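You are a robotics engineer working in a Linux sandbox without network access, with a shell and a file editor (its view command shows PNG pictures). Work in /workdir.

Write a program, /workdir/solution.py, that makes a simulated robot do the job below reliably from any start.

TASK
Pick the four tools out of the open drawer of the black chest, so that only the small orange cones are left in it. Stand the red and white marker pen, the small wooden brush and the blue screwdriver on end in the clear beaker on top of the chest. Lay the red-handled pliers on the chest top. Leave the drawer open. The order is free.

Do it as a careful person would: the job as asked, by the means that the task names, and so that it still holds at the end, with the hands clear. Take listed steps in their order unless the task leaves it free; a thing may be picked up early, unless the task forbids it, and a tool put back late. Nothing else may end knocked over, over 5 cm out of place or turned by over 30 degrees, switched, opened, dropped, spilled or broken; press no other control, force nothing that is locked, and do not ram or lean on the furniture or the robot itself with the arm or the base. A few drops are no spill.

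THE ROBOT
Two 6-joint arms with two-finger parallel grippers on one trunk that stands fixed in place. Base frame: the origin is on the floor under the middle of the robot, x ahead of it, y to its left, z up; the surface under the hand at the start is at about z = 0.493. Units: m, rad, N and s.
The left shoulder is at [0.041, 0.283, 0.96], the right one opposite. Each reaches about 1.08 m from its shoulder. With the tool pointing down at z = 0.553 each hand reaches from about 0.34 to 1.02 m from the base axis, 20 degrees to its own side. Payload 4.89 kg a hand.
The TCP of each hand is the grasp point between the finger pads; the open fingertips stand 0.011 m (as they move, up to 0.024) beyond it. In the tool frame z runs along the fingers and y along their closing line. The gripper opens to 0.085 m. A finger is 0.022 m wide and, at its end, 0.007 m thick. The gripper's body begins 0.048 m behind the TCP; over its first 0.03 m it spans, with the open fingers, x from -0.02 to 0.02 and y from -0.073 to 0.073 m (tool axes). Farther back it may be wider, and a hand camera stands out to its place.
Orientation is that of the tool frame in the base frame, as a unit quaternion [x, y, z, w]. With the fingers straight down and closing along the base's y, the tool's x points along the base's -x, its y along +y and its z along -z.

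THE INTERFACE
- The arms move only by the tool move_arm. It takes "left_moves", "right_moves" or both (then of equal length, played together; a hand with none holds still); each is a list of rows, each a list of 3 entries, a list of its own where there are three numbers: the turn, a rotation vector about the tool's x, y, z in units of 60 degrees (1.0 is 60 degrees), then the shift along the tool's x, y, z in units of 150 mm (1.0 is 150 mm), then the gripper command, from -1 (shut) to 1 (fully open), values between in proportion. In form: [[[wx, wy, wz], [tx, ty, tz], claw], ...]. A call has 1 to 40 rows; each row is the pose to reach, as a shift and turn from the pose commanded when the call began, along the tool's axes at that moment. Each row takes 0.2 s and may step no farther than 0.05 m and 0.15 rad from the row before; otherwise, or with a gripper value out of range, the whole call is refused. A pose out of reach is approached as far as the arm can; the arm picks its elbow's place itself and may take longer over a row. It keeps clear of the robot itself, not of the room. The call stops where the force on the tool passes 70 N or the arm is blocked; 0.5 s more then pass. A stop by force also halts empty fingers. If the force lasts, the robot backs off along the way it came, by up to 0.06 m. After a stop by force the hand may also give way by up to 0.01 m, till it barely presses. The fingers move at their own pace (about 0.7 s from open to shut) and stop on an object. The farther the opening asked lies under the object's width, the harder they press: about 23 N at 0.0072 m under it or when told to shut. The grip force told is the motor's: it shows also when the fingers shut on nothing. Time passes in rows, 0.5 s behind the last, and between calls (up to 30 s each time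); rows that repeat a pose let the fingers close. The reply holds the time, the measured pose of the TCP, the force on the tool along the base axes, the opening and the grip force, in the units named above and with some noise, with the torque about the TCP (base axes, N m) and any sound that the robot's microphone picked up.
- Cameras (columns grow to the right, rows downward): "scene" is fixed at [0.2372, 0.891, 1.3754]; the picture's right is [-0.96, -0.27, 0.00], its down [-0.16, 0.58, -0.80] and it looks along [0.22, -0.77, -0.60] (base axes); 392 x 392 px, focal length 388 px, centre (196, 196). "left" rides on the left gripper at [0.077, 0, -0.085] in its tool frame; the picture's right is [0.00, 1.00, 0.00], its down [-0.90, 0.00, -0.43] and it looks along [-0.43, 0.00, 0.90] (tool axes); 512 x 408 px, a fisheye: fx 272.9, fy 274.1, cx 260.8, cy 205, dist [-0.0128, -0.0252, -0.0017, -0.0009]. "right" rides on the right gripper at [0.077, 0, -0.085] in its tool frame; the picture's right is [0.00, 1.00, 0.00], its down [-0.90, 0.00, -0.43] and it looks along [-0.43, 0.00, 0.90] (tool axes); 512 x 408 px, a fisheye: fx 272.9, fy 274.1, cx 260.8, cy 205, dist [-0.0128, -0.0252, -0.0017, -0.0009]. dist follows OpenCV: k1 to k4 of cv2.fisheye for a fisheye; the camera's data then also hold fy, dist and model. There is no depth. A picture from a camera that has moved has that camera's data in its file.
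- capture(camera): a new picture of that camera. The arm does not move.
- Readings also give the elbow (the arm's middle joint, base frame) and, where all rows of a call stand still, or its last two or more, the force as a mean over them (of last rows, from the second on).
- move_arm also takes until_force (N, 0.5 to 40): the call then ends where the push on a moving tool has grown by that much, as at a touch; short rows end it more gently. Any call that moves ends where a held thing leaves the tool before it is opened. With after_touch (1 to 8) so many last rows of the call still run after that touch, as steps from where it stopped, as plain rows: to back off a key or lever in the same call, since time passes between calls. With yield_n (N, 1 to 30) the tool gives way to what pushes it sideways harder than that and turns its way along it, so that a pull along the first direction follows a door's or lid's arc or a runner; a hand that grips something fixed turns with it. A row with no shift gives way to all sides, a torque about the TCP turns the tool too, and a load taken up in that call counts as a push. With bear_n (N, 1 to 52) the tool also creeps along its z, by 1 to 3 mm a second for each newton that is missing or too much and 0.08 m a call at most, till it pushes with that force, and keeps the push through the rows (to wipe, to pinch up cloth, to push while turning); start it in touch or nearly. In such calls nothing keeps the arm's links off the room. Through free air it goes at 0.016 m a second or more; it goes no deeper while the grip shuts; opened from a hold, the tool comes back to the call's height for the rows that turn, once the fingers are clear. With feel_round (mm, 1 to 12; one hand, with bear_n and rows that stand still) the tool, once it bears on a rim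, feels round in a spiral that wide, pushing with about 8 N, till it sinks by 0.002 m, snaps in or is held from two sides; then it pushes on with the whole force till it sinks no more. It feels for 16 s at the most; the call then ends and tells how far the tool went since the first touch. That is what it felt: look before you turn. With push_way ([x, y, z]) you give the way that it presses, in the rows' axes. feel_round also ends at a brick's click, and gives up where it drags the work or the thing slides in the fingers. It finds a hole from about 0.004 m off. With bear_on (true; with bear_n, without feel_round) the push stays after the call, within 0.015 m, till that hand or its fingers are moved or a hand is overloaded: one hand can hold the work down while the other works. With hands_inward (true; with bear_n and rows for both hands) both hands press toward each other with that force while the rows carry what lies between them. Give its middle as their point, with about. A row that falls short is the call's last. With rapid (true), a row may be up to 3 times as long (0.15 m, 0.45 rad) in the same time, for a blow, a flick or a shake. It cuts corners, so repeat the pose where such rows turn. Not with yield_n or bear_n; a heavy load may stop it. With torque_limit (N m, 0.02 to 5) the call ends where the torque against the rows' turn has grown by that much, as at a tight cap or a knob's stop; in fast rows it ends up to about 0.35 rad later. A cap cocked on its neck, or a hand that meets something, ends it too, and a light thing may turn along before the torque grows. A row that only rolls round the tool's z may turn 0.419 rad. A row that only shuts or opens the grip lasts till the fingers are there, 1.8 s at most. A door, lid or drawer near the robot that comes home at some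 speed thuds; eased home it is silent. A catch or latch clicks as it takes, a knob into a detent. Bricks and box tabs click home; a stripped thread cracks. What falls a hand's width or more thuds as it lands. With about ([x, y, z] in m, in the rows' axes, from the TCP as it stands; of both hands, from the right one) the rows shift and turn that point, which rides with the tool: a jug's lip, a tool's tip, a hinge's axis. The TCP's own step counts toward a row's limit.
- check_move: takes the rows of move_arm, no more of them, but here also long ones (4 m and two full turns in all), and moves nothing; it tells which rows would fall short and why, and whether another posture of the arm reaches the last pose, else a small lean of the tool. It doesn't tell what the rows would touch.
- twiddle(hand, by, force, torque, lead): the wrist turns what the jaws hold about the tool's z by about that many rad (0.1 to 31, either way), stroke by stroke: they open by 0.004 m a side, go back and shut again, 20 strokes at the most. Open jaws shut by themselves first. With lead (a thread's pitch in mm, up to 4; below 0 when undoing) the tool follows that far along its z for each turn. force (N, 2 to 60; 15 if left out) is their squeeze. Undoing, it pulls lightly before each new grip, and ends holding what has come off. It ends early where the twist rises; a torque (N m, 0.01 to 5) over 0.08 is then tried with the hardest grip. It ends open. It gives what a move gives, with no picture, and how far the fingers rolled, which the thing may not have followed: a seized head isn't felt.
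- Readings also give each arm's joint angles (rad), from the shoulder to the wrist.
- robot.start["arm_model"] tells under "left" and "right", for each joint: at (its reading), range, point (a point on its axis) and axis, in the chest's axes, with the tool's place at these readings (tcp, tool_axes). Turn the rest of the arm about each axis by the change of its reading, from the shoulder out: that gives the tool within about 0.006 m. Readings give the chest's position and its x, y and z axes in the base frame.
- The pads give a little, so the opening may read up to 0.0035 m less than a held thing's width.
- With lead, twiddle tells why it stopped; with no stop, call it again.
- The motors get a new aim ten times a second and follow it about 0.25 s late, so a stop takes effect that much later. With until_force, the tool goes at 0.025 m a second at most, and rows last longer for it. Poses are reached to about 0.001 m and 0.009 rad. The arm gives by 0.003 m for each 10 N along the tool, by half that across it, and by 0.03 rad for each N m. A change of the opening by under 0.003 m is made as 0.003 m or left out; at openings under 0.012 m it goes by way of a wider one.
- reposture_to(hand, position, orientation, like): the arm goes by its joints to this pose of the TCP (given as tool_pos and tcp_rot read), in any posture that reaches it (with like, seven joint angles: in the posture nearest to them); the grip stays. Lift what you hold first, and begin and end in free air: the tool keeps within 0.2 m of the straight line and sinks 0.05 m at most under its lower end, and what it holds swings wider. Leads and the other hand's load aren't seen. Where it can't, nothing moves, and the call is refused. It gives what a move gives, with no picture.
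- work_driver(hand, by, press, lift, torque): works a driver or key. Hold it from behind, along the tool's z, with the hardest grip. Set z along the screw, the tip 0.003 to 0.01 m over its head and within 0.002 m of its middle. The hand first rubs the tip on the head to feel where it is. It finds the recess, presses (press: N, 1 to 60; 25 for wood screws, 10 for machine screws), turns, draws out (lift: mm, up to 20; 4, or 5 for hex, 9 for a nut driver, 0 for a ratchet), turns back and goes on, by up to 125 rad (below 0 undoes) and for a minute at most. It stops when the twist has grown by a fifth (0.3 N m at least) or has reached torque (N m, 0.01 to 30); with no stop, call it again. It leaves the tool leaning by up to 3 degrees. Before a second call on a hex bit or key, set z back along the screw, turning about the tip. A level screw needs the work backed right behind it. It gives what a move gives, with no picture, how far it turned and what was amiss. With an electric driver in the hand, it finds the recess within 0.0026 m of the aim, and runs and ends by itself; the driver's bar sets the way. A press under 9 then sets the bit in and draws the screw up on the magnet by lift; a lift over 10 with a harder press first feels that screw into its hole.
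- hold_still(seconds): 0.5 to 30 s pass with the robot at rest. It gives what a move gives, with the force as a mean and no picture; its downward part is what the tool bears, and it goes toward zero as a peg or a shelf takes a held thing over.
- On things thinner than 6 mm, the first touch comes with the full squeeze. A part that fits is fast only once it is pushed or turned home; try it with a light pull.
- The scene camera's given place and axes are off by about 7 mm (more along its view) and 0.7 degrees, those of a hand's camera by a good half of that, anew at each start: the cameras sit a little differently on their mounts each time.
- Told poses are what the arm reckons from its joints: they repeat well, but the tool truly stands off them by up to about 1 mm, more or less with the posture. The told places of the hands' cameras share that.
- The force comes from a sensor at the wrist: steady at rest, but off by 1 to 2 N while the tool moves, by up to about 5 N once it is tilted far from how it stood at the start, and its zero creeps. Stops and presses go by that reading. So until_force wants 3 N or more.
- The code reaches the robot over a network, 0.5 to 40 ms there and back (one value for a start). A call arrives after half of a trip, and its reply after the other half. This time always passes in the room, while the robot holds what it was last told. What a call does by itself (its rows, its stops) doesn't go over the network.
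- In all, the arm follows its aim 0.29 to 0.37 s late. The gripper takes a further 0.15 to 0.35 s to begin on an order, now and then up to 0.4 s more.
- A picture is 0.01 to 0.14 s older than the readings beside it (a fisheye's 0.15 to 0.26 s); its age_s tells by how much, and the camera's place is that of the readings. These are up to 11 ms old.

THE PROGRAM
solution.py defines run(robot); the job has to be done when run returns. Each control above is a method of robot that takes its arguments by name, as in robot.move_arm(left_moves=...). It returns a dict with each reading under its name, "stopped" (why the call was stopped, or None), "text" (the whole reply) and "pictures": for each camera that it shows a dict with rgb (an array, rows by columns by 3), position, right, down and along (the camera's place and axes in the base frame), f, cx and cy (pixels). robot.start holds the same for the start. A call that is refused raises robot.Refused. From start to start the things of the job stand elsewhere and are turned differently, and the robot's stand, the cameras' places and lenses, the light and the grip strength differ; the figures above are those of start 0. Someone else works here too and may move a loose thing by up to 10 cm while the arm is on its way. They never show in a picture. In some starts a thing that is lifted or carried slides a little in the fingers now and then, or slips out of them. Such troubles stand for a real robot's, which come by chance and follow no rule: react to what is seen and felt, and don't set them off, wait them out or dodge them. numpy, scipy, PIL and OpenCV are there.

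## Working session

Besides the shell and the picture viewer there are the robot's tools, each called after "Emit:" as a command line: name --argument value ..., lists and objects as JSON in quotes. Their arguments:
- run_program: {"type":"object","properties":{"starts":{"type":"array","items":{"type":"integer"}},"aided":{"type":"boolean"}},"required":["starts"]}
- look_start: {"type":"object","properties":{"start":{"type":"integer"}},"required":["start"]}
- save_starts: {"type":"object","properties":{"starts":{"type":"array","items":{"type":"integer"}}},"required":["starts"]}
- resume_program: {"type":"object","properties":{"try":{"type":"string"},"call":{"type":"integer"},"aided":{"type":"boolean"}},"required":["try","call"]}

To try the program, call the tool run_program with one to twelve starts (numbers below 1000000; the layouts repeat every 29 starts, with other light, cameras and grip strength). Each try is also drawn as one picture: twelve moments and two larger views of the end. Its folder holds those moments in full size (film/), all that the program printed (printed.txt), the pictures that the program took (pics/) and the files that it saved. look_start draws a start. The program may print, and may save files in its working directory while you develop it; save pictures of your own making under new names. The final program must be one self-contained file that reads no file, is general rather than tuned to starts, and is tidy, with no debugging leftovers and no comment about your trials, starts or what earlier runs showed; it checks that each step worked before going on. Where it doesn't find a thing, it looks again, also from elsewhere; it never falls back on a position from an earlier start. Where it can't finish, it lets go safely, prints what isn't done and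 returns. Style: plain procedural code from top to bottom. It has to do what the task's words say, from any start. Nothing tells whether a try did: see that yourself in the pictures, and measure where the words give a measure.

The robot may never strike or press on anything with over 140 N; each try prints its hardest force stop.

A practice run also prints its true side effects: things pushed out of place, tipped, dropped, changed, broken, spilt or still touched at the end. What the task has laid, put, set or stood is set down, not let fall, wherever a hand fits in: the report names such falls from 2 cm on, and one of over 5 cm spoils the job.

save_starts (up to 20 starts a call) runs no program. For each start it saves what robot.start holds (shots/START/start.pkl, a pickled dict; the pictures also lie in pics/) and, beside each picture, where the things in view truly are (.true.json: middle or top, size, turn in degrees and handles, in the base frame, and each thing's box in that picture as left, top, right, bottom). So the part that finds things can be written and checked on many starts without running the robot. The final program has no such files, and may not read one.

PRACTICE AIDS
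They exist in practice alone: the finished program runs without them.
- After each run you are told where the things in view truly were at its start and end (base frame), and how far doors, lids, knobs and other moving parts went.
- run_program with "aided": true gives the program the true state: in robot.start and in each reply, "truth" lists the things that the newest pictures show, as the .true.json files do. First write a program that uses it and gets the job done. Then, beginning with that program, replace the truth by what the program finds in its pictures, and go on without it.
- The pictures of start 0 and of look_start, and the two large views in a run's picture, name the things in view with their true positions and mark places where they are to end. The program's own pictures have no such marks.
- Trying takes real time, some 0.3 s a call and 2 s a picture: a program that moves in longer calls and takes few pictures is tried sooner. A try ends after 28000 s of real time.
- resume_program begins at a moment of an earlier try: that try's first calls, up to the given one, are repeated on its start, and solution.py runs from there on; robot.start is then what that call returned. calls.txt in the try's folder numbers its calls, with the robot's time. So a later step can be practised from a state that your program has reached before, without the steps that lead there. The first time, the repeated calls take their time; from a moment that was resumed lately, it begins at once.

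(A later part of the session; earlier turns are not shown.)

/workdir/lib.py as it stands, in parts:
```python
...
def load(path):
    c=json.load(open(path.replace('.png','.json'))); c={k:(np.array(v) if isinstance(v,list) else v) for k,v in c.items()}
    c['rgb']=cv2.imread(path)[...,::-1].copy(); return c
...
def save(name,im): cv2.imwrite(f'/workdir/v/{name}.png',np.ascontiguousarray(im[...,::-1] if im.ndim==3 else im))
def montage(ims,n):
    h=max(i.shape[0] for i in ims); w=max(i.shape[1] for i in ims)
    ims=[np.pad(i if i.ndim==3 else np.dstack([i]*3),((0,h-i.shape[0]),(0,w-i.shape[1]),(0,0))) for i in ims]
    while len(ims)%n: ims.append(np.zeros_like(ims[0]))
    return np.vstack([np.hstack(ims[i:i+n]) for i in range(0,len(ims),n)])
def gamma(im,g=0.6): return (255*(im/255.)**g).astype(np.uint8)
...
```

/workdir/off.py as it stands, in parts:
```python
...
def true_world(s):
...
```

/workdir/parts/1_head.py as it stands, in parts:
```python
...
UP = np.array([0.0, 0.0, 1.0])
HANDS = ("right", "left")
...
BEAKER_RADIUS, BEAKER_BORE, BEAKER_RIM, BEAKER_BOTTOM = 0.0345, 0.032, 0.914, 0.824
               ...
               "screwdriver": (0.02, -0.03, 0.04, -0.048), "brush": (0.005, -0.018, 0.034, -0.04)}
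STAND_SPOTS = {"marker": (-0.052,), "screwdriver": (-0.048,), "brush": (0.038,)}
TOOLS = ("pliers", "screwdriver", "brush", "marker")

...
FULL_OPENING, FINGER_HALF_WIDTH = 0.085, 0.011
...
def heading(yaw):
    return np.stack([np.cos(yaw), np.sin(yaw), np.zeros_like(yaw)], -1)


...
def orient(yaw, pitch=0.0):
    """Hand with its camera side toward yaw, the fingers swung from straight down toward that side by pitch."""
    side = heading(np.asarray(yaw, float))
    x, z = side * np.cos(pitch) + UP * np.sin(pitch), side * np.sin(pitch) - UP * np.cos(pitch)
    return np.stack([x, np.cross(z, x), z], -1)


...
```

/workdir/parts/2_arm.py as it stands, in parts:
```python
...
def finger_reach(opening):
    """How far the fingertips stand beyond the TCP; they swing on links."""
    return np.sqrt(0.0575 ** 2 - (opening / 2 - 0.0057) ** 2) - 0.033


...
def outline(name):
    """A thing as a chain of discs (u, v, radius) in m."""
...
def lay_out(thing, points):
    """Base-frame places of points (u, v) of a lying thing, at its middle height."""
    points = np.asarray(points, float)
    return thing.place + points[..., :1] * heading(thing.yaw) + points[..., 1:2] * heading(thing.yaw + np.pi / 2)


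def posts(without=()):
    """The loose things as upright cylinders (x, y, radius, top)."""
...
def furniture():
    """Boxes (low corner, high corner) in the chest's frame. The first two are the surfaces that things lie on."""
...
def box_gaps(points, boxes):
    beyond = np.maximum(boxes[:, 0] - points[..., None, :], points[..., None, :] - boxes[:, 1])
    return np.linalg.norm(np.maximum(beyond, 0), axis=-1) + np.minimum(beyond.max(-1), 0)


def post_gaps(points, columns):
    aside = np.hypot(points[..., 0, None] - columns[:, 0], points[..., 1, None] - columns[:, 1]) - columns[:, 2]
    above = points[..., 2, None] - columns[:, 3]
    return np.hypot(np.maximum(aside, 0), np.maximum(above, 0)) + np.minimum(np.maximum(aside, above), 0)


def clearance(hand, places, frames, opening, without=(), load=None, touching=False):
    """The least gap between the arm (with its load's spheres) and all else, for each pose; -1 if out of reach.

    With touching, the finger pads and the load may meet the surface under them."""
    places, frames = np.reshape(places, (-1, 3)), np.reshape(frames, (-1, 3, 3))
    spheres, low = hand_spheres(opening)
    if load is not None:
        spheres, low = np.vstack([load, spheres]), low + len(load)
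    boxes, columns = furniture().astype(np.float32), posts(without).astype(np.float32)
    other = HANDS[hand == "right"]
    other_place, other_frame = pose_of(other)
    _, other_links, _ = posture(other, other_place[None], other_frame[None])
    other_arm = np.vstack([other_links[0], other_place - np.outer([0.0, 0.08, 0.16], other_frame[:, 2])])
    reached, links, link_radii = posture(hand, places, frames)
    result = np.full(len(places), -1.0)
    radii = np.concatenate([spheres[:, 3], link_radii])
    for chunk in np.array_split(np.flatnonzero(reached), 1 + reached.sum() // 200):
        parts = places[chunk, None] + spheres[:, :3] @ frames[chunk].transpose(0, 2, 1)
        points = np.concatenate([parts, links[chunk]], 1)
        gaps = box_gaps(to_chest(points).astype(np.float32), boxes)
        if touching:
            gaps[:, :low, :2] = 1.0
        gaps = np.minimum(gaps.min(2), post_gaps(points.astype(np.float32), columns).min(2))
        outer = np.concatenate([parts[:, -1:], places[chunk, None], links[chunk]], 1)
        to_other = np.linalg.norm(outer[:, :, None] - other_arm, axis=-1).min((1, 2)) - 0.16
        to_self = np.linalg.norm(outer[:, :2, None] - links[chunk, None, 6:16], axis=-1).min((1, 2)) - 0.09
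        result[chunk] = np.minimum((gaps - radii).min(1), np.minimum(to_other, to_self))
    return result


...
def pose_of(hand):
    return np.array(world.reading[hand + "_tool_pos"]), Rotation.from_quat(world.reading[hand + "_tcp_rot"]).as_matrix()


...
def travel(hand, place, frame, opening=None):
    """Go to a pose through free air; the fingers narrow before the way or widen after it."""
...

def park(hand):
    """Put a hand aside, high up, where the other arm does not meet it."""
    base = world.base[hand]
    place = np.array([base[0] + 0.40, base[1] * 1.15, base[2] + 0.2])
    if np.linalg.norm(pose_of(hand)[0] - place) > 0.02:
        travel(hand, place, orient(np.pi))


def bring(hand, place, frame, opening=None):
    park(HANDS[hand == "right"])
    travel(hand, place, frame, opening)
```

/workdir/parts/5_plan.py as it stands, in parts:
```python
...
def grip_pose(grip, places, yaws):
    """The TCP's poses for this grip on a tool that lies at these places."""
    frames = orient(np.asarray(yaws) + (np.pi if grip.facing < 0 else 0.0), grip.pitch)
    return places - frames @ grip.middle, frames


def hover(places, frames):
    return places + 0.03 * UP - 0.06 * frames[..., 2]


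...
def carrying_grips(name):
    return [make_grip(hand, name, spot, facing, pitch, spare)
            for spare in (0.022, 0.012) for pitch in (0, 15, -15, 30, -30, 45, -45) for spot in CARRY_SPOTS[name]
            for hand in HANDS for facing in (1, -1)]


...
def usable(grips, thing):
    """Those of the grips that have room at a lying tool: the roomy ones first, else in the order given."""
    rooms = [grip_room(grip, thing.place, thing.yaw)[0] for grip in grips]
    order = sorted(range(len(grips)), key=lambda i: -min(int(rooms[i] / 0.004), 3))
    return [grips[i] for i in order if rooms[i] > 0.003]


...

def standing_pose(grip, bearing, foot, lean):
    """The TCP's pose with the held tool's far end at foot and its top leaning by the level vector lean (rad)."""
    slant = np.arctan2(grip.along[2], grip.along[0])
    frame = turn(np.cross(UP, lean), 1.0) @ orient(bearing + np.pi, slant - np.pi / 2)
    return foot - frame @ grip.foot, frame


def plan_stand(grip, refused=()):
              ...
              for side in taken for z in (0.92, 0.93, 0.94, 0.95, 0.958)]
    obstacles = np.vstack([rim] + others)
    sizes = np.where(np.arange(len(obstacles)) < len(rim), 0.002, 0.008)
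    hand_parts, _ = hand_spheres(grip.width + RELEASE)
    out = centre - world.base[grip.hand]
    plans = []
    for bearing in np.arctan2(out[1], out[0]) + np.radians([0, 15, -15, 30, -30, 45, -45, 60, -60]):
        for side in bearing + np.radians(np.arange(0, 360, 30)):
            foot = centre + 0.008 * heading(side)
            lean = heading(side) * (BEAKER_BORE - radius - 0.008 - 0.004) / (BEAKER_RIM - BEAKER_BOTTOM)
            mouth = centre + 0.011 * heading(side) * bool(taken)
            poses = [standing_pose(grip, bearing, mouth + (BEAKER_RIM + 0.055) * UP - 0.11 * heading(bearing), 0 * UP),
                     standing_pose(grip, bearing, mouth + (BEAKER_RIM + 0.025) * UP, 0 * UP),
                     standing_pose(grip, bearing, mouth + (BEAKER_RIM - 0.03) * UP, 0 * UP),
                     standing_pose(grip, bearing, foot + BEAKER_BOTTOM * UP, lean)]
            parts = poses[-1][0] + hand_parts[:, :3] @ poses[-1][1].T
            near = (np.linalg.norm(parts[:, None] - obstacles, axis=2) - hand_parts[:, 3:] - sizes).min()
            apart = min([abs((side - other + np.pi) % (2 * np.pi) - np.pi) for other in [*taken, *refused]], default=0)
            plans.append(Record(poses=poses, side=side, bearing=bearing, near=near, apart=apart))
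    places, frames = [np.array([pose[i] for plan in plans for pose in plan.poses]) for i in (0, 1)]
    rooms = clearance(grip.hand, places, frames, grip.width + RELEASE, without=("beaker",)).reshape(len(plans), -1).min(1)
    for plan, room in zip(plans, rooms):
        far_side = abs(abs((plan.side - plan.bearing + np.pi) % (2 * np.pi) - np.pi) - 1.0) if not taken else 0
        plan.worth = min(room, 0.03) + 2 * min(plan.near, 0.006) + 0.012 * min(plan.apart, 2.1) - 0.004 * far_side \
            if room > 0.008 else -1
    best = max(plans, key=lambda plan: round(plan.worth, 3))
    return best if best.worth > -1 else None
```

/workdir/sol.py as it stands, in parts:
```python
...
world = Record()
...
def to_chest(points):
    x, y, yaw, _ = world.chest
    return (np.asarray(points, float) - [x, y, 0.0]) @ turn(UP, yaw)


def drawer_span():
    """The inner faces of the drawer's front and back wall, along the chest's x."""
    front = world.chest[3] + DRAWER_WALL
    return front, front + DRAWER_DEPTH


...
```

Emit:
run_program --starts '[0]'

```text
start 0: the program ran to its end; ended at 435 s after 179 calls; force stops 0; side effects: none; picture: runs/007_start0/film.png
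truly, at the start (base frame, m): precision screwdriver middle [0.418, -0.185, 0.5], turned -90.0 degrees; lab beaker middle [0.818, -0.336, 0.867], turned -98.0 degrees; dusting brush middle [0.51, 0.355, 0.498], turned 50.0 degrees; marker pen middle [0.4, 0.177, 0.502], turned -102.0 degrees; pliers middle [0.599, 0.071, 0.501], turned -36.0 degrees; black chest top top [0.855, 0.255, 0.82], turned -90.0 degrees
truly, at the end (base frame, m): precision screwdriver middle [0.809, -0.344, 0.887], turned -100.0 degrees; lab beaker middle [0.817, -0.336, 0.867], turned -96.0 degrees; dusting brush middle [0.797, -0.346, 0.889], turned -141.0 degrees; marker pen middle [0.4, 0.177, 0.502], turned -102.0 degrees; pliers middle [0.73, 0.088, 0.828], turned -61.0 degrees; black chest top top [0.855, 0.255, 0.82], turned -90.0 degrees; screwdriver swivel top middle [0.795, -0.371, 0.94], turned to -0.0 degrees (shut 0.0, open 360.0); dish cloth middle [0.866, -0.672, 1.101], its own corners [[0.7, -0.524, 1.101], [0.719, -0.826, 1.102], [1.022, -0.813, 1.101], [1.003, -0.511, 1.103]], 100% lying open
truly, parts that move: screwdriver swivel top turns from 0 (shut) to 360 (open) degrees: 0 at the start, 0 to 0 on the way, -0 at the end; top black chest drawer slides from 0 (shut) to 343 (open) mm: 0 at the start, 0 to 0 on the way, 0 at the end; second black chest drawer slides from 0 (shut) to 343 (open) mm: 340 at the start, 340 to 340 on the way, 340 at the end; third black chest drawer slides from 0 (shut) to 343 (open) mm: 0 at the start, 0 to 0 on the way, 0 at the end
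.0109] F [-0.3  1.   1.6] w 0.0123 22.8 None
down t284 [ 0.8337 -0.3157  0.955 ] F [-0.6  0.5  1.2] w 0.0123 22.8 None
touch t288 [ 0.8342 -0.3167  0.9483] F [0.1 0.4 2.6] w 0.0123 23.3 stopped in row 14 (right hand): the force on the tool changed by as much as was asked; the commanded pose now lies on the row's line, as far along as the tool got
stand -0.002242222838609087
grip left 0.0 0.005 1
sight brush [0.5106 0.3553 0.497 ] 50.4 0.9 0.0 1.0 [-0.0005 -0.      0.    ]
aim [0.514  0.3593 0.5181] 0.0012835870448840887
down t326 [0.5143 0.3589 0.5213] F [ 0.1 -0.3 -0.5] w 0.0299 0.0 None
touch t328 [0.5144 0.359  0.517 ] F [0.7 0.5 0.9] w 0.0299 0.0 stopped in row 8 (left hand): the force on the tool changed by as much as was asked; the commanded pose now lies on the row's line, as far along as the tool got
settled t330 [0.5133 0.3596 0.5189] F [0.6 0.2 0.2] w 0.0299 0.2 None
shut t332 [0.5133 0.3596 0.5188] F [0.4 0.2 0.1] w 0.0068 22.5 None
lifted t336 [0.5137 0.3587 0.6077] F [0.2 0.1 0.2] w 0.0068 22.5 None
down t356 [0.5054 0.3419 0.5232] F [ 0.6 -0.1  0.2] w 0.0068 22.3 None
touch t358 [0.5058 0.342  0.5188] F [-0.1  0.2  0.6] w 0.0068 23.0 stopped in row 8 (left hand): the force on the tool changed by as much as was asked; the commanded pose now lies on the row's line, as far along as the tool got
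lay 0.0007330747298935902
grip left 35.0 0.038 -1.0
sight brush [0.5071 0.3483 0.497 ] 269.7 0.89 0.0 1.0 [0.0013 0.0008 0.    ]
aim [0.5068 0.304  0.52  ] 0.001517858224436874
down t385 [0.5078 0.3041 0.5234] F [-0.9  4.1  1.3] w 0.0341 0.0 None
touch t387 [0.5065 0.3039 0.5188] F [-0.6  4.1  1.6] w 0.0341 0.0 stopped in row 9 (left hand): the force on the tool changed by as much as was asked; the commanded pose now lies on the row's line, as far along as the tool got
settled t389 [0.5066 0.3039 0.5207] F [-1.1  3.7  0.8] w 0.0341 0.0 None
shut t391 [0.5066 0.3038 0.5207] F [-0.9  3.7  1.2] w 0.0121 22.8 None
lifted t394 [0.5069 0.2692 0.5995] F [-0.6  3.4  0.4] w 0.0121 23.0 None
rim [ 0.8166 -0.3415  0.914 ] 0.19 0.16
plan [-45. 195.] 0.001212613135724668
rim [ 0.8196 -0.3375  0.914 ] 0.48 0.13
mouth t421 [ 0.793  -0.3245  0.9939] F [ 2.9 -3.1  0.5] w 0.0121 22.7 None
down t425 [ 0.7777 -0.3278  0.9376] F [ 4.2 -2.9  2.1] w 0.0121 22.8 stopped in row 16 (left hand): the force on the tool changed by as much as was asked; the commanded pose now lies on the row's line, as far along as the tool got
stand 0.00806277081436324
no grip
no grip
no grip
no grip
```

```bash
cd /workdir && cut -c1-130 runs/007_start0/printed.txt | head -52; ls runs/007_start0/pics/*.png | wc -l
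```

```text
beaker [ 0.8196 -0.3375  0.914 ] 0.4898752 0.16513145
right mount [-0.     -0.0033 -0.0062 -0.0044  0.0066  0.0018] 0.08328059515952191 29
left mount [-0.0006  0.0012 -0.0017  0.0058 -0.0001 -0.0003] 0.1295254373050625 21
[ 0.85835842  0.26011747 -0.00127296 -0.50866954]
grip left 29.999999999999996 -0.015 1
sight pliers [0.6055 0.0763 0.5015] 324.8 0.77 0.0 0.81 [ 0.0027 -0.0004  0.    ]
aim [0.5887 0.0882 0.5175] 0.005147970731247732
down t128 [0.5884 0.0878 0.517 ] F [ 2.  -1.2  0.3] w 0.0724 0.0 None
touch t131 [0.5884 0.0881 0.5122] F [ 2.4 -2.2  0.9] w 0.0724 0.1 stopped in row 11 (left hand): the force on the tool changed by 
settled t133 [0.589  0.0881 0.5178] F [ 1.8 -1.8 -0.2] w 0.0724 0.0 None
shut t135 [0.5889 0.0882 0.5178] F [ 1.8 -1.8 -0.4] w 0.0524 22.8 None
lifted t139 [0.5641 0.1063 0.5992] F [ 1.6 -2.  -1.7] w 0.0524 22.9 None
down t154 [0.7286 0.1077 0.8502] F [ 2.5 -2.9 -1.8] w 0.0524 22.7 None
touch t156 [0.7278 0.108  0.8448] F [ 2.5 -2.6 -1.9] w 0.0524 22.9 stopped in row 10 (left hand): the force on the tool changed by
lay 0.0003200886964449534
grip right 0.0 -0.03 -1
sight screwdriver [ 0.4162 -0.1838  0.499 ] 179.8 0.85 0.0 0.85 [ 0.0024 -0.0003  0.    ]
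aim [ 0.4464 -0.1839  0.5181] 0.001671727357616646
down t197 [ 0.4465 -0.1842  0.5219] F [-0.1  0.1  0.7] w 0.0337 0.1 None
touch t199 [ 0.4469 -0.1837  0.5167] F [ 0.2 -0.1  1.5] w 0.0337 0.1 stopped in row 9 (right hand): the force on the tool changed 
settled t200 [ 0.4465 -0.1839  0.5186] F [0.2 0.3 0.6] w 0.0337 0.1 None
shut t202 [ 0.4465 -0.184   0.5187] F [-0.1  0.   0.9] w 0.0121 23.0 None
lifted t206 [ 0.4462 -0.1846  0.6082] F [-0.2  0.1 -0.3] w 0.0121 22.5 None
down t220 [ 0.5457 -0.1022  0.5228] F [0.2 0.2 0.3] w 0.0121 22.5 None
touch t222 [ 0.5456 -0.1024  0.5189] F [0.1 0.2 0.9] w 0.0121 22.7 stopped in row 8 (right hand): the force on the tool changed by
lay 0.0008000217391346265
grip right 45.0 -0.048 1.0
sight screwdriver [ 0.5449 -0.0675  0.499 ] 450.1 0.84 0.02 1.0 [-0.0004  0.005   0.    ]
aim [ 0.5449 -0.125   0.5187] 0.001426844527221853
down t249 [ 0.5445 -0.1252  0.5221] F [-0.6 -0.4  0.5] w 0.0341 0.1 None
touch t251 [ 0.5446 -0.1255  0.5175] F [-0.2 -0.2  1. ] w 0.0341 0.1 stopped in row 9 (right hand): the force on the tool changed 
settled t253 [ 0.5445 -0.1244  0.519 ] F [-0.6  0.   0.7] w 0.0341 0.1 None
shut t255 [ 0.5445 -0.1244  0.519 ] F [-0.1 -0.2  0.3] w 0.0123 23.1 None
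lifted t258 [ 0.5445 -0.1672  0.5904] F [-0.3  0.1 -0.9] w 0.0123 22.8 None
rim [ 0.8176 -0.3385  0.914 ] 0.44 0.21
plan [-54.   6.] 0.00845200967024159
rim [ 0.8186 -0.3355  0.914 ] 0.49 0.1
mouth t280 [ 0.8067 -0.3196  1.0109] F [-0.3  1.   1.6] w 0.0123 22.8 None
down t284 [ 0.8337 -0.3157  0.955 ] F [-0.6  0.5  1.2] w 0.0123 22.8 None
touch t288 [ 0.8342 -0.3167  0.9483] F [0.1 0.4 2.6] w 0.0123 23.3 stopped in row 14 (right hand): the force on the tool changed b
stand -0.002242222838609087
grip left 0.0 0.005 1
sight brush [0.5106 0.3553 0.497 ] 50.4 0.9 0.0 1.0 [-0.0005 -0.      0.    ]
aim [0.514  0.3593 0.5181] 0.0012835870448840887
down t326 [0.5143 0.3589 0.5213] F [ 0.1 -0.3 -0.5] w 0.0299 0.0 None
touch t328 [0.5144 0.359  0.517 ] F [0.7 0.5 0.9] w 0.0299 0.0 stopped in row 8 (left hand): the force on the tool changed by as m
settled t330 [0.5133 0.3596 0.5189] F [0.6 0.2 0.2] w 0.0299 0.2 None
shut t332 [0.5133 0.3596 0.5188] F [0.4 0.2 0.1] w 0.0068 22.5 None
lifted t336 [0.5137 0.3587 0.6077] F [0.2 0.1 0.2] w 0.0068 22.5 None
down t356 [0.5054 0.3419 0.5232] F [ 0.6 -0.1  0.2] w 0.0068 22.3 None
touch t358 [0.5058 0.342  0.5188] F [-0.1  0.2  0.6] w 0.0068 23.0 stopped in row 8 (left hand): the force on the tool changed by 
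lay 0.0007330747298935902
41
```

View /workdir/runs/007_start0/film.png

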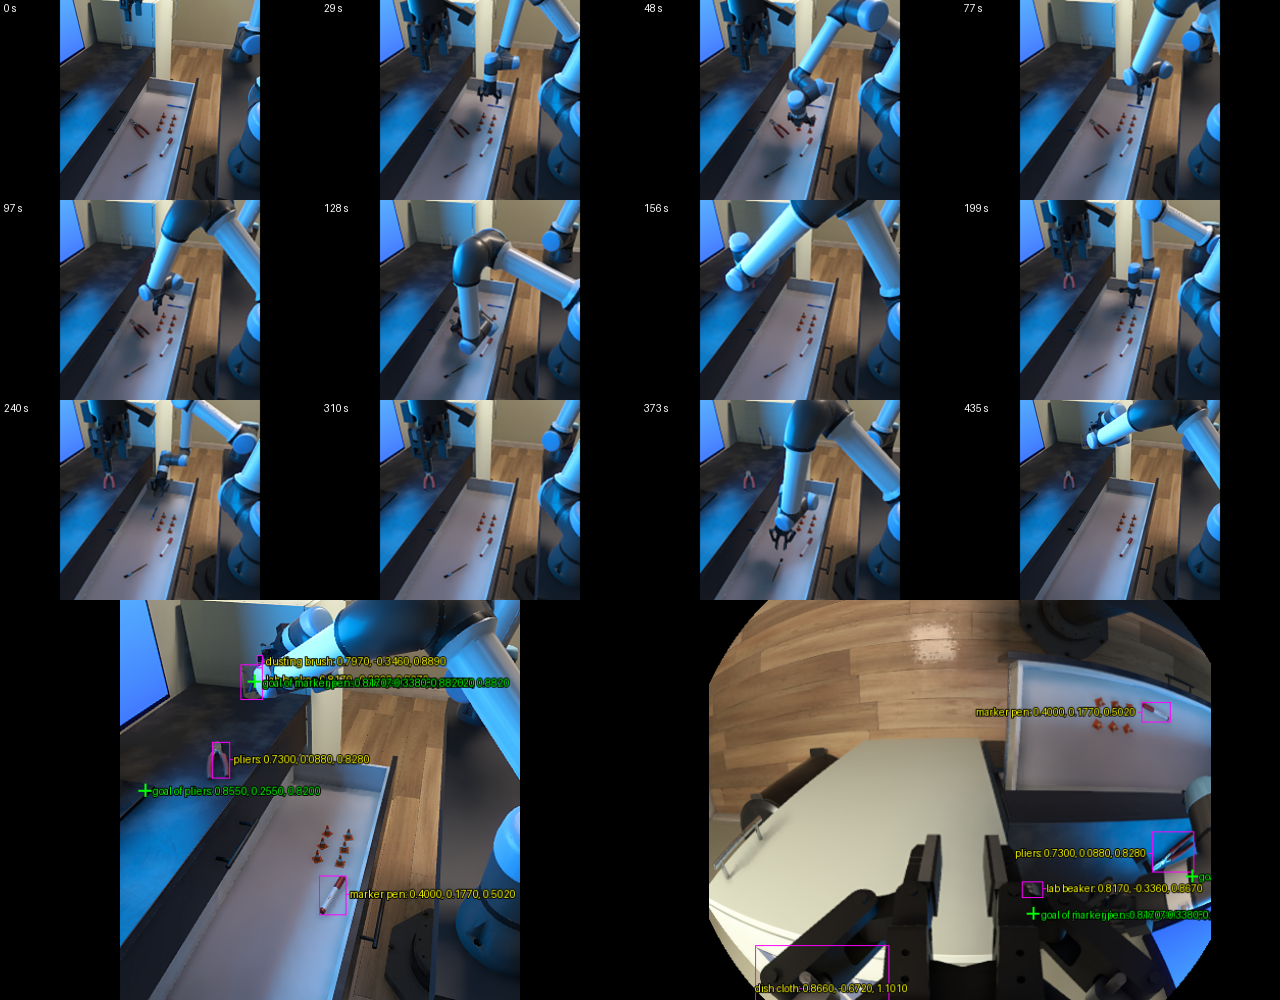

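```bash
cd /workdir && cat > show.py <<'EOF'
import sys,glob,cv2
from lib import *
run=sys.argv[1]; a=int(sys.argv[2]); b=int(sys.argv[3]) if len(sys.argv)>3 else 9999
fs=[f for f in sorted(glob.glob(f'runs/{run}*/pics/*.png')) if a<=int(f.split('/')[-1].split('_')[0])<=b][:int(sys.argv[4]) if len(sys.argv)>4 else 16]
ims=[]
for f in fs:
    im=gamma(load(f)['rgb'][:330,70:450],0.75).copy(); cv2.putText(im,f.split('/')[-1][:-4],(3,14),0,0.5,(255,255,0),1); ims.append(im)
save('m',montage(ims,4)); print(len(fs))
EOF
ls runs/007_start0/pics | grep png | tr '\n' ' '; python3 show.py 007_start0 50 135
```

```text
000_left.png 000_right.png 000_scene.png 005_right.png 008_right.png 012_right.png 016_right.png 022_right.png 026_right.png 030_right.png 035_left.png 039_left.png 043_left.png 049_left.png 053_left.png 059_left.png 071_left.png 075_left.png 082_left.png 090_right.png 100_right.png 104_right.png 111_right.png 116_right.png 127_right.png 131_right.png 134_right.png 141_right.png 144_right.png 148_right.png 154_left.png 165_left.png 170_left.png 176_left.png 182_left.png 193_left.png 197_left.png 201_left.png 206_left.png 209_left.png 213_left.png 13
```

View /workdir/v/m.png

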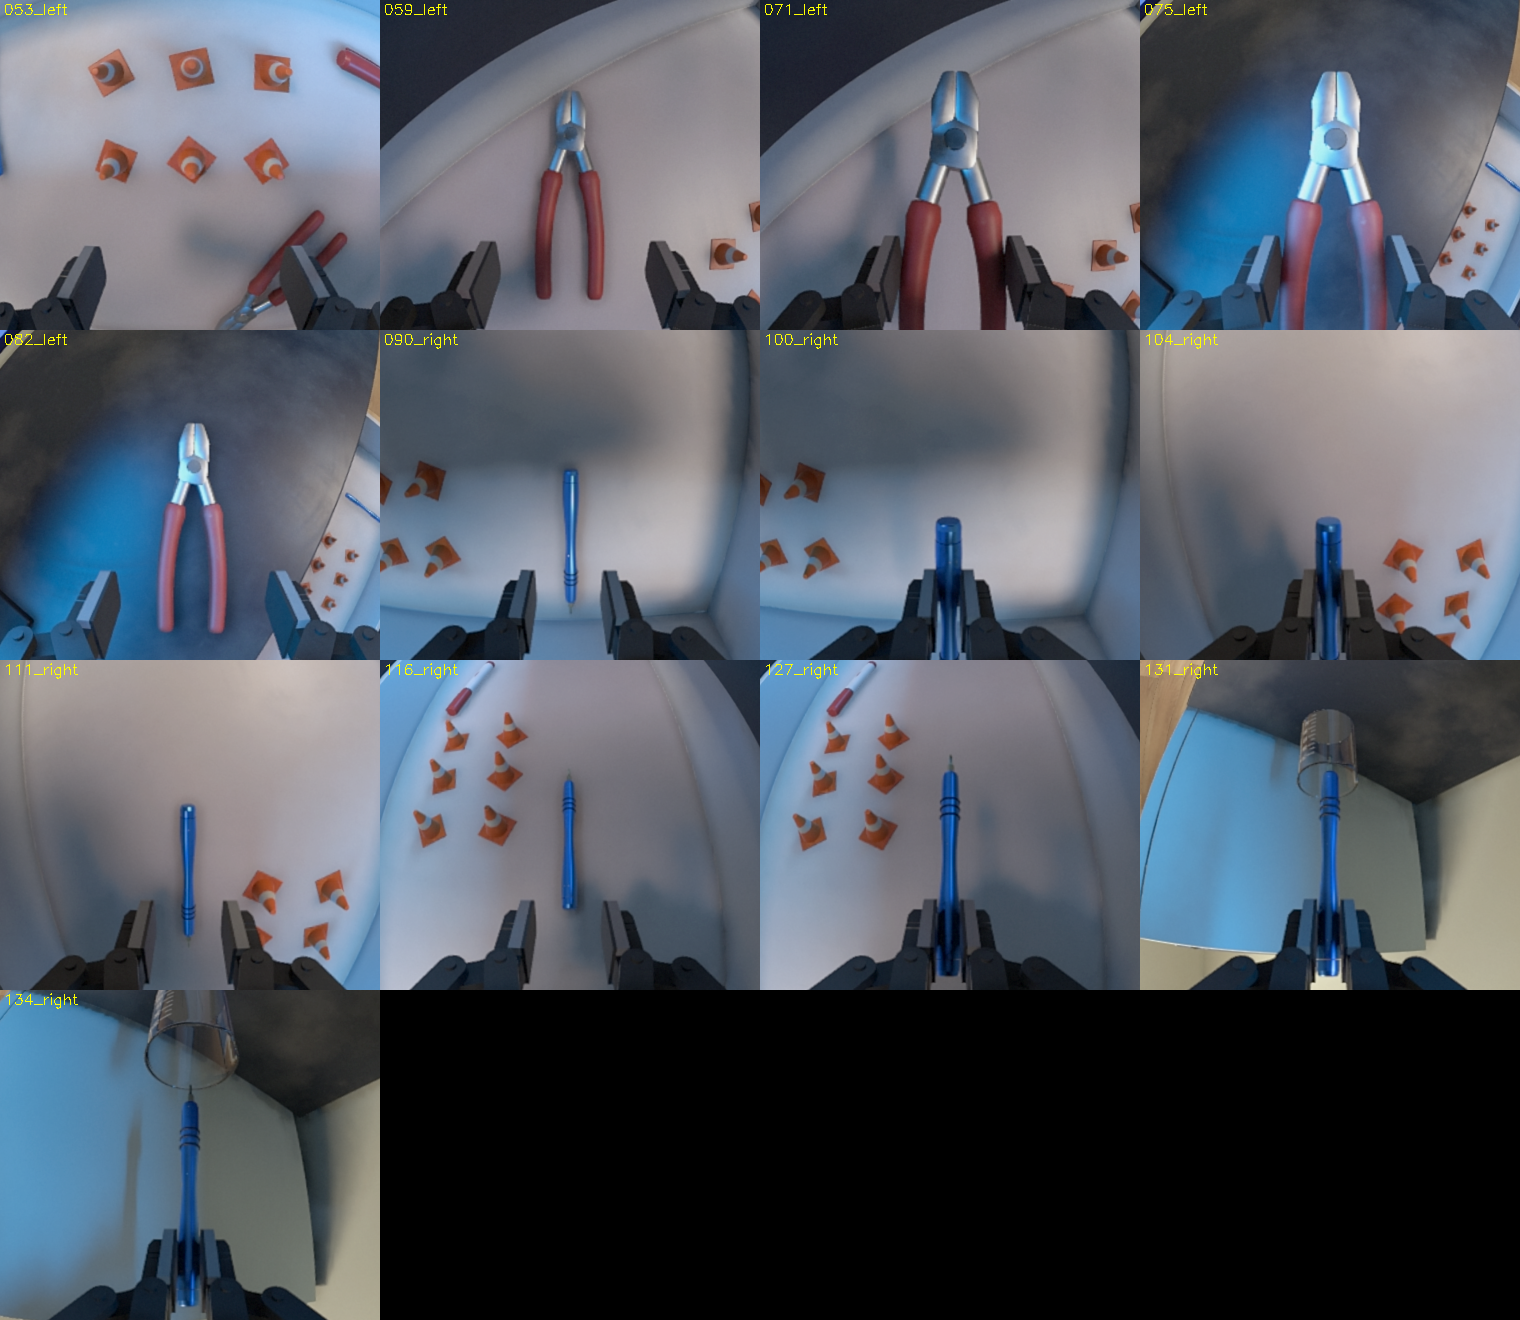

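```bash
cd /workdir && python3 show.py 007_start0 140 220
```

```text
14
```

View /workdir/v/m.png

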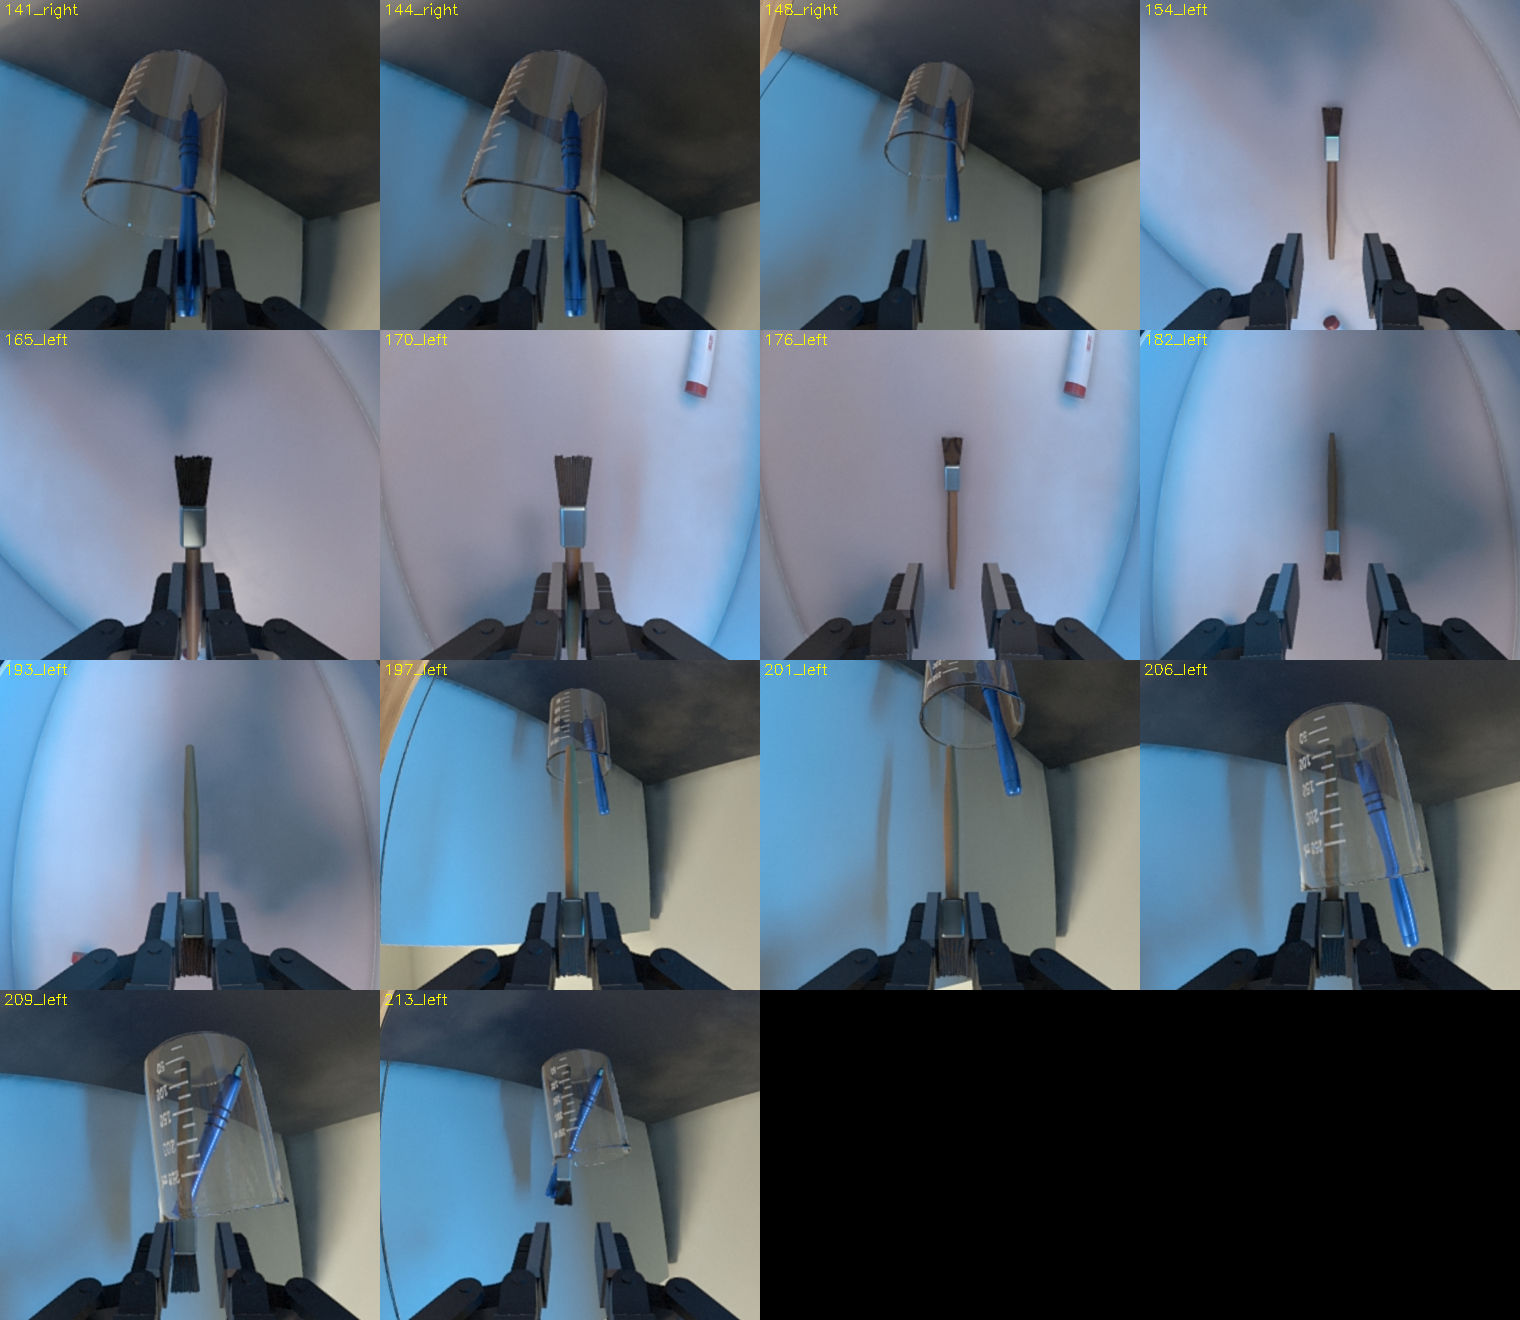

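```bash
cd /workdir && cat > draw.py <<'EOF'
from off import *
def draw(extra=(),k=380,label=''):
    f,b=drawer_span(); im=np.full((int(0.42*k),int(1.25*k),3),255,np.uint8)
    P=lambda l:(int((0.625-l[1])*k*16),int((-0.14-l[0])*k*16))
    cv2.rectangle(im,P((f,0.593)),P((b,-0.593)),(0,0,0),1,cv2.LINE_AA,4)
    cv2.line(im,P((-0.217,0.6)),P((-0.217,-0.6)),(150,150,150),1,cv2.LINE_AA,4)
    cv2.rectangle(im,P((-0.259,0.095)),P((-0.217,-0.095)),(150,150,150),1,cv2.LINE_AA,4)
    for c in world.cones: cv2.circle(im,P(to_chest(c.place)),int(0.016*k*16),(255,140,0),-1,cv2.LINE_AA,4)
    col=dict(pliers=(200,0,0),marker=(255,0,255),brush=(90,60,0),screwdriver=(0,0,255))
    for n,t in world.lying.items():
        d=outline(n)
        for p,r in zip(to_chest(lay_out(t,d)),d[:,2]): cv2.circle(im,P(p),int(max(r,0.003)*k*16),col[n],-1,cv2.LINE_AA,4)
    for a,b_ in extra: cv2.arrowedLine(im,P(to_chest(a)),P(to_chest(b_)),(0,160,0),1,cv2.LINE_AA,4)
    cv2.putText(im,label,(14,30),0,0.5,(0,0,0),1); return im
if __name__=='__main__':
    ims=[]
    for s in [5,6,7,8,9,11,14,15,16,17,19,20,23,24,25,27,3,2]:
        true_world(s); ims.append(draw(label=f'{s} x{world.chest[0]:.2f} y{world.chest[1]:.2f}'))
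    save('m',montage(ims,3))
EOF
python3 draw.py
```

```text
(no output)
```

View /workdir/v/m.png

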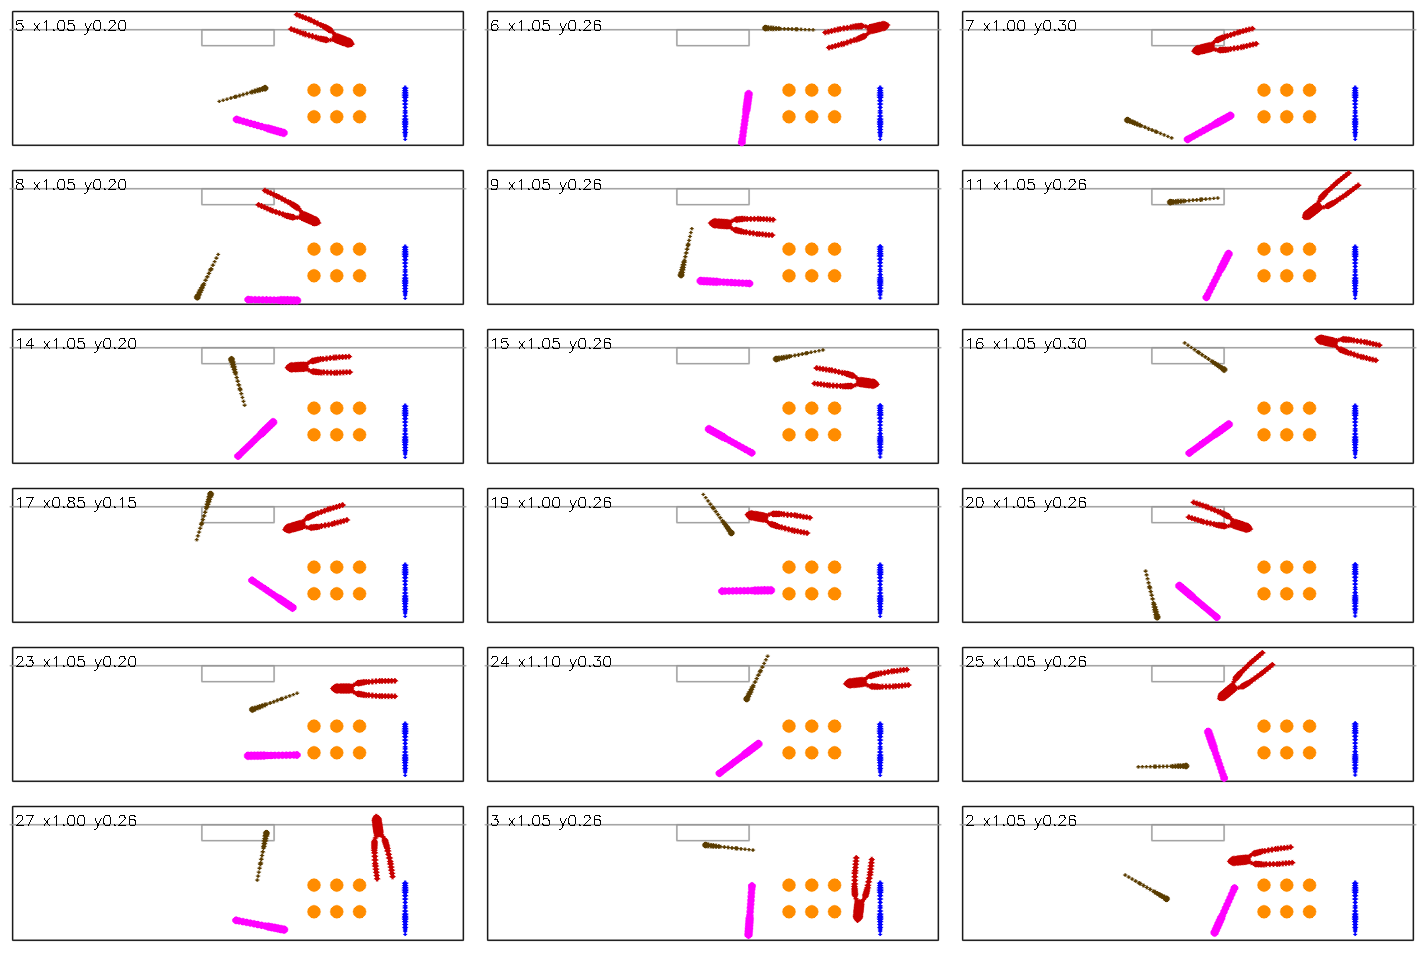

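```bash
cd /workdir && python3 - <<'EOF'
p='parts/2_arm.py'; s=open(p).read()
s=s.replace('''def clearance(hand, places''','''def parking(hand):
    """The pose, high up and aside, in which a hand waits while the other works."""
    base = world.base[hand]
    return np.array([base[0] + 0.40, base[1] * 1.15, base[2] + 0.2]), orient(np.pi)


def clearance(hand, places''')
s=s.replace("other_place, other_frame = pose_of(other)","other_place, other_frame = parking(other)")
old=s[s.index('def park(hand):'):s.index('def bring(')]
s=s.replace(old,'''def park(hand):
    if np.linalg.norm(pose_of(hand)[0] - parking(hand)[0]) > 0.02:
        travel(hand, *parking(hand))


''')
open(p,'w').write(s)

p='parts/1_head.py'; s=open(p).read()
s=s.replace('STAND_SPOTS = {"marker": (-0.052,), "screwdriver": (-0.048,), "brush": (0.038,)}','STAND_SPOTS = {"marker": (-0.054,), "screwdriver": (-0.050,), "brush": (0.054,)}')
s=s.replace('TOOLS = ("pliers", "screwdriver", "brush", "marker")','TOOLS = ("pliers", "marker", "screwdriver", "brush")')
open(p,'w').write(s)

p='parts/5_plan.py'; s=open(p).read()
s=s.replace('''def standing_pose(''','''def pushes(thing):
    """Pushes at a tool's sides and ends, in steps of 5 mm: the tool's places and yaws, and the fingertip's places."""
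    discs = outline(thing.name)
    ends = [(discs[discs[:, 0].argmin()], 0.0), (discs[discs[:, 0].argmax()], np.pi)]
    rows = [(*disc, way, way) for disc in discs[::2] for way in (np.pi / 2, -np.pi / 2)]
    rows += [(*disc, way, way + skew) for disc, way in ends for skew in (-0.3, 0.0, 0.3)]
    u, v, radius, inward, force = np.array(rows).T[..., None]
    contact = np.stack([u, v, 0 * u], -1) - radius[..., None] * heading(inward)
    spin = np.cross(contact, heading(force))[..., 2] / 0.05 ** 2
    step = 0.005 / np.linalg.norm(heading(force) + spin[..., None] * np.cross(UP, contact), axis=-1)
    yaws = thing.yaw + spin * step * np.arange(15)
    shifts = step[..., None] * heading(yaws + force)
    places = thing.place + np.cumsum(shifts, 1) - shifts
    tips = places + u[..., None] * heading(yaws) + v[..., None] * heading(yaws + np.pi / 2) \\
        - (radius + 0.009)[..., None] * heading(yaws + inward)
    first = tips[:, :1] - 0.008 * heading(thing.yaw + inward)
    return places, yaws, np.concatenate([first, tips[:, 1:]], 1) * [1, 1, 0] + (thing.surface + 0.001) * UP


def plan_push(thing):
    """The push with shut fingers that best swings a tool out to where it can be gripped; or None."""
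    name = thing.name
    places, yaws, tips = pushes(thing)
    discs = outline(name)
    points = places[:, :, None] + discs[:, :1] * heading(yaws)[:, :, None] \\
        + discs[:, 1:2] * heading(yaws + np.pi / 2)[:, :, None]
    harmless = np.abs(yaws - thing.yaw) < 1.0
    for gaps, margin in ((post_gaps(points, posts(without=TOOLS)), 0.025), (post_gaps(points, posts((name,))), 0.005),
                         (box_gaps(to_chest(points), furniture()[2:]), -0.005)):
        gaps = (gaps.min(3) - discs[:, 2]).min(2)
        harmless &= np.minimum.accumulate(gaps, 1) > np.minimum(margin, gaps[:, :1] - 0.002)
    holds = [(hand, yaw, pitch) for hand in HANDS for pitch in np.radians([0, 15, -15, 25, -25, 35, -35])
             for yaw in world.chest[2] + np.radians(np.arange(0, 360, 30))]
    hands, turns, pitches = map(np.array, zip(*holds))
    frames = orient(turns, 0.0) @ Rotation.from_rotvec(np.outer(pitches, [0, 1, 0])).as_matrix()
    offsets = frames @ [0.0, 0.0, finger_reach(0.0) - 0.003]
    offsets[:, 2] -= 0.003 * np.cos(pitches) + FINGER_HALF_WIDTH * np.abs(np.sin(pitches))

    def room(chosen, tcp, without=()):
        gaps = np.zeros(len(chosen))
        for hand in HANDS:
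            own = hands[chosen] == hand
            gaps[own] = clearance(hand, tcp[own], frames[chosen[own]], 0.0, without, touching=True)
        return gaps

    grips = [grip for grip in carrying_grips(name) if grip.opening > grip.width + 0.02 and abs(grip.pitch) < 0.6]
    options = []
    for index in np.flatnonzero(harmless[:, 4]):
        chosen = np.arange(len(holds))
        gaps = np.full(len(holds), 0.008)
        for share in (0.0, 1.0, 0.5, 0.2):
            first = tips[index, 0] - offsets[chosen]
            gaps = np.minimum(gaps, room(chosen, first + share * (hover(first, frames[chosen]) - first)))
            chosen, gaps = chosen[gaps > 0.0025], gaps[gaps > 0.0025]
        for last in (4, 7, 10, 14):
            end = tips[index, last] - offsets[chosen]
            gaps = np.minimum.reduce([gaps, room(chosen, end, (name,)) - 0.004,
                                      room(chosen, hover(end, frames[chosen]), (name,))])
            if harmless[index, last] and len(gaps) and gaps.max() > 0.0025:
                best = np.argmax(gaps - 0.001 * np.abs(pitches[chosen]))
                options.append((index, last, chosen[best], gaps[best]))
    if not options:
        return None
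    index, last, hold, gaps = map(np.array, zip(*options))
    after = np.max([clearance(grip.hand, *grip_pose(grip, places[index, last], yaws[index, last]), grip.opening,
                              (name,), touching=True) for grip in grips], 0)
    best = np.argmax(np.minimum(after, 0.025) + 1.5 * gaps - 0.0003 * last)
    index, last, hold = index[best], last[best], hold[best]
    return Record(hand=hands[hold], places=tips[index, :last + 1] - offsets[hold], frame=frames[hold],
                  place=places[index, last], yaw=yaws[index, last], after=after[best], gap=gaps[best])


def standing_pose(''')
s=s.replace('''            foot = centre + 0.008 * heading(side)
            lean = heading(side) * (BEAKER_BORE - radius - 0.008 - 0.004) / (BEAKER_RIM - BEAKER_BOTTOM)
            mouth = centre + 0.011 * heading(side) * bool(taken)
''','''            foot = centre - 0.002 * heading(side)
            lean = heading(side) * (BEAKER_BORE - radius + 0.002 - 0.006) / (BEAKER_RIM - BEAKER_BOTTOM)
            mouth = centre + 0.008 * heading(side) * bool(taken)
''')
s=s.replace("2 * min(plan.near, 0.006)","2 * min(plan.near, 0.012)")
open(p,'w').write(s)
EOF
cat > t6.py <<'EOF'
from off import *
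from draw import draw
import copy
ims=[]
for s in [int(a) for a in sys.argv[1:]] or [5,6,7,8,9,11,14,15,16,17,19,20,23,24,25,27]:
    true_world(s); out=[]; arrows=[]
    for n in TOOLS:
        for k in range(3):
            th=world.lying[n]
            if usable(carrying_grips(n),th): break
            t0=time.time(); p=plan_push(th)
            if p is None: out.append(f'{n}:NONE'); break
            z=p.frame[:,2]
            out.append(f'{n[:2]}:{p.hand[0]} tilt{np.degrees(np.arccos(-z[2])):.0f} n{len(p.places)} after{p.after*1000:.0f} gap{p.gap*1000:.0f} {time.time()-t0:.0f}s')
            arrows.append((p.places[0]+0.022*z,p.places[-1]+0.022*z))
            a=draw(arrows[-1:],label=str(s)); th.place,th.yaw=p.place,p.yaw
            ims.append((0.7*a+0.3*draw()).astype(np.uint8))
        del world.lying[n]
    print(s,*out)
save('m',montage(ims,3))
EOF
python3 - <<'EOF'
import sys; sys.path.insert(0,'/workdir')
import os; os.chdir('/workdir')
from off import *
print(np.abs(orient(0.7,0.0)@Rotation.from_rotvec([0,0.4,0]).as_matrix()-orient(0.7,0.4)).max())
EOF
python3 t6.py
```

```text
5.551115123125783e-17
5 pl:r tilt35 n5 after-20 gap6 6s pl:r tilt35 n5 after-25 gap7 6s pl:r tilt35 n5 after-42 gap7 4s
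6 pl:r tilt35 n5 after-5 gap5 5s pl:r tilt25 n5 after-6 gap6 4s pl:l tilt35 n5 after-19 gap7 3s br:r tilt35 n11 after-16 gap4 2s br:r tilt35 n11 after11 gap8 2s
7 pl:r tilt35 n15 after31 gap7 6s
8 ma:l tilt35 n5 after-18 gap3 1s ma:l tilt35 n5 after-21 gap6 1s marker:NONE
9 ma:r tilt25 n11 after28 gap6 5s
11 br:l tilt35 n15 after18 gap8 2s
14 pl:r tilt35 n8 after28 gap6 8s
15 br:r tilt35 n15 after23 gap8 2s
16 pl:r tilt35 n5 after-38 gap5 3s pliers:NONE
17 pl:r tilt35 n11 after28 gap7 8s
19 pl:r tilt35 n5 after23 gap6 8s
20 pl:r tilt35 n8 after24 gap7 5s
23 pl:r tilt35 n5 after26 gap7 8s ma:r tilt15 n11 after29 gap6 5s
24 pl:r tilt25 n11 after6 gap6 3s pl:r tilt0 n11 after22 gap5 3s
25 br:l tilt25 n11 after29 gap3 3s
27 ma:l tilt35 n11 after22 gap6 4s
```

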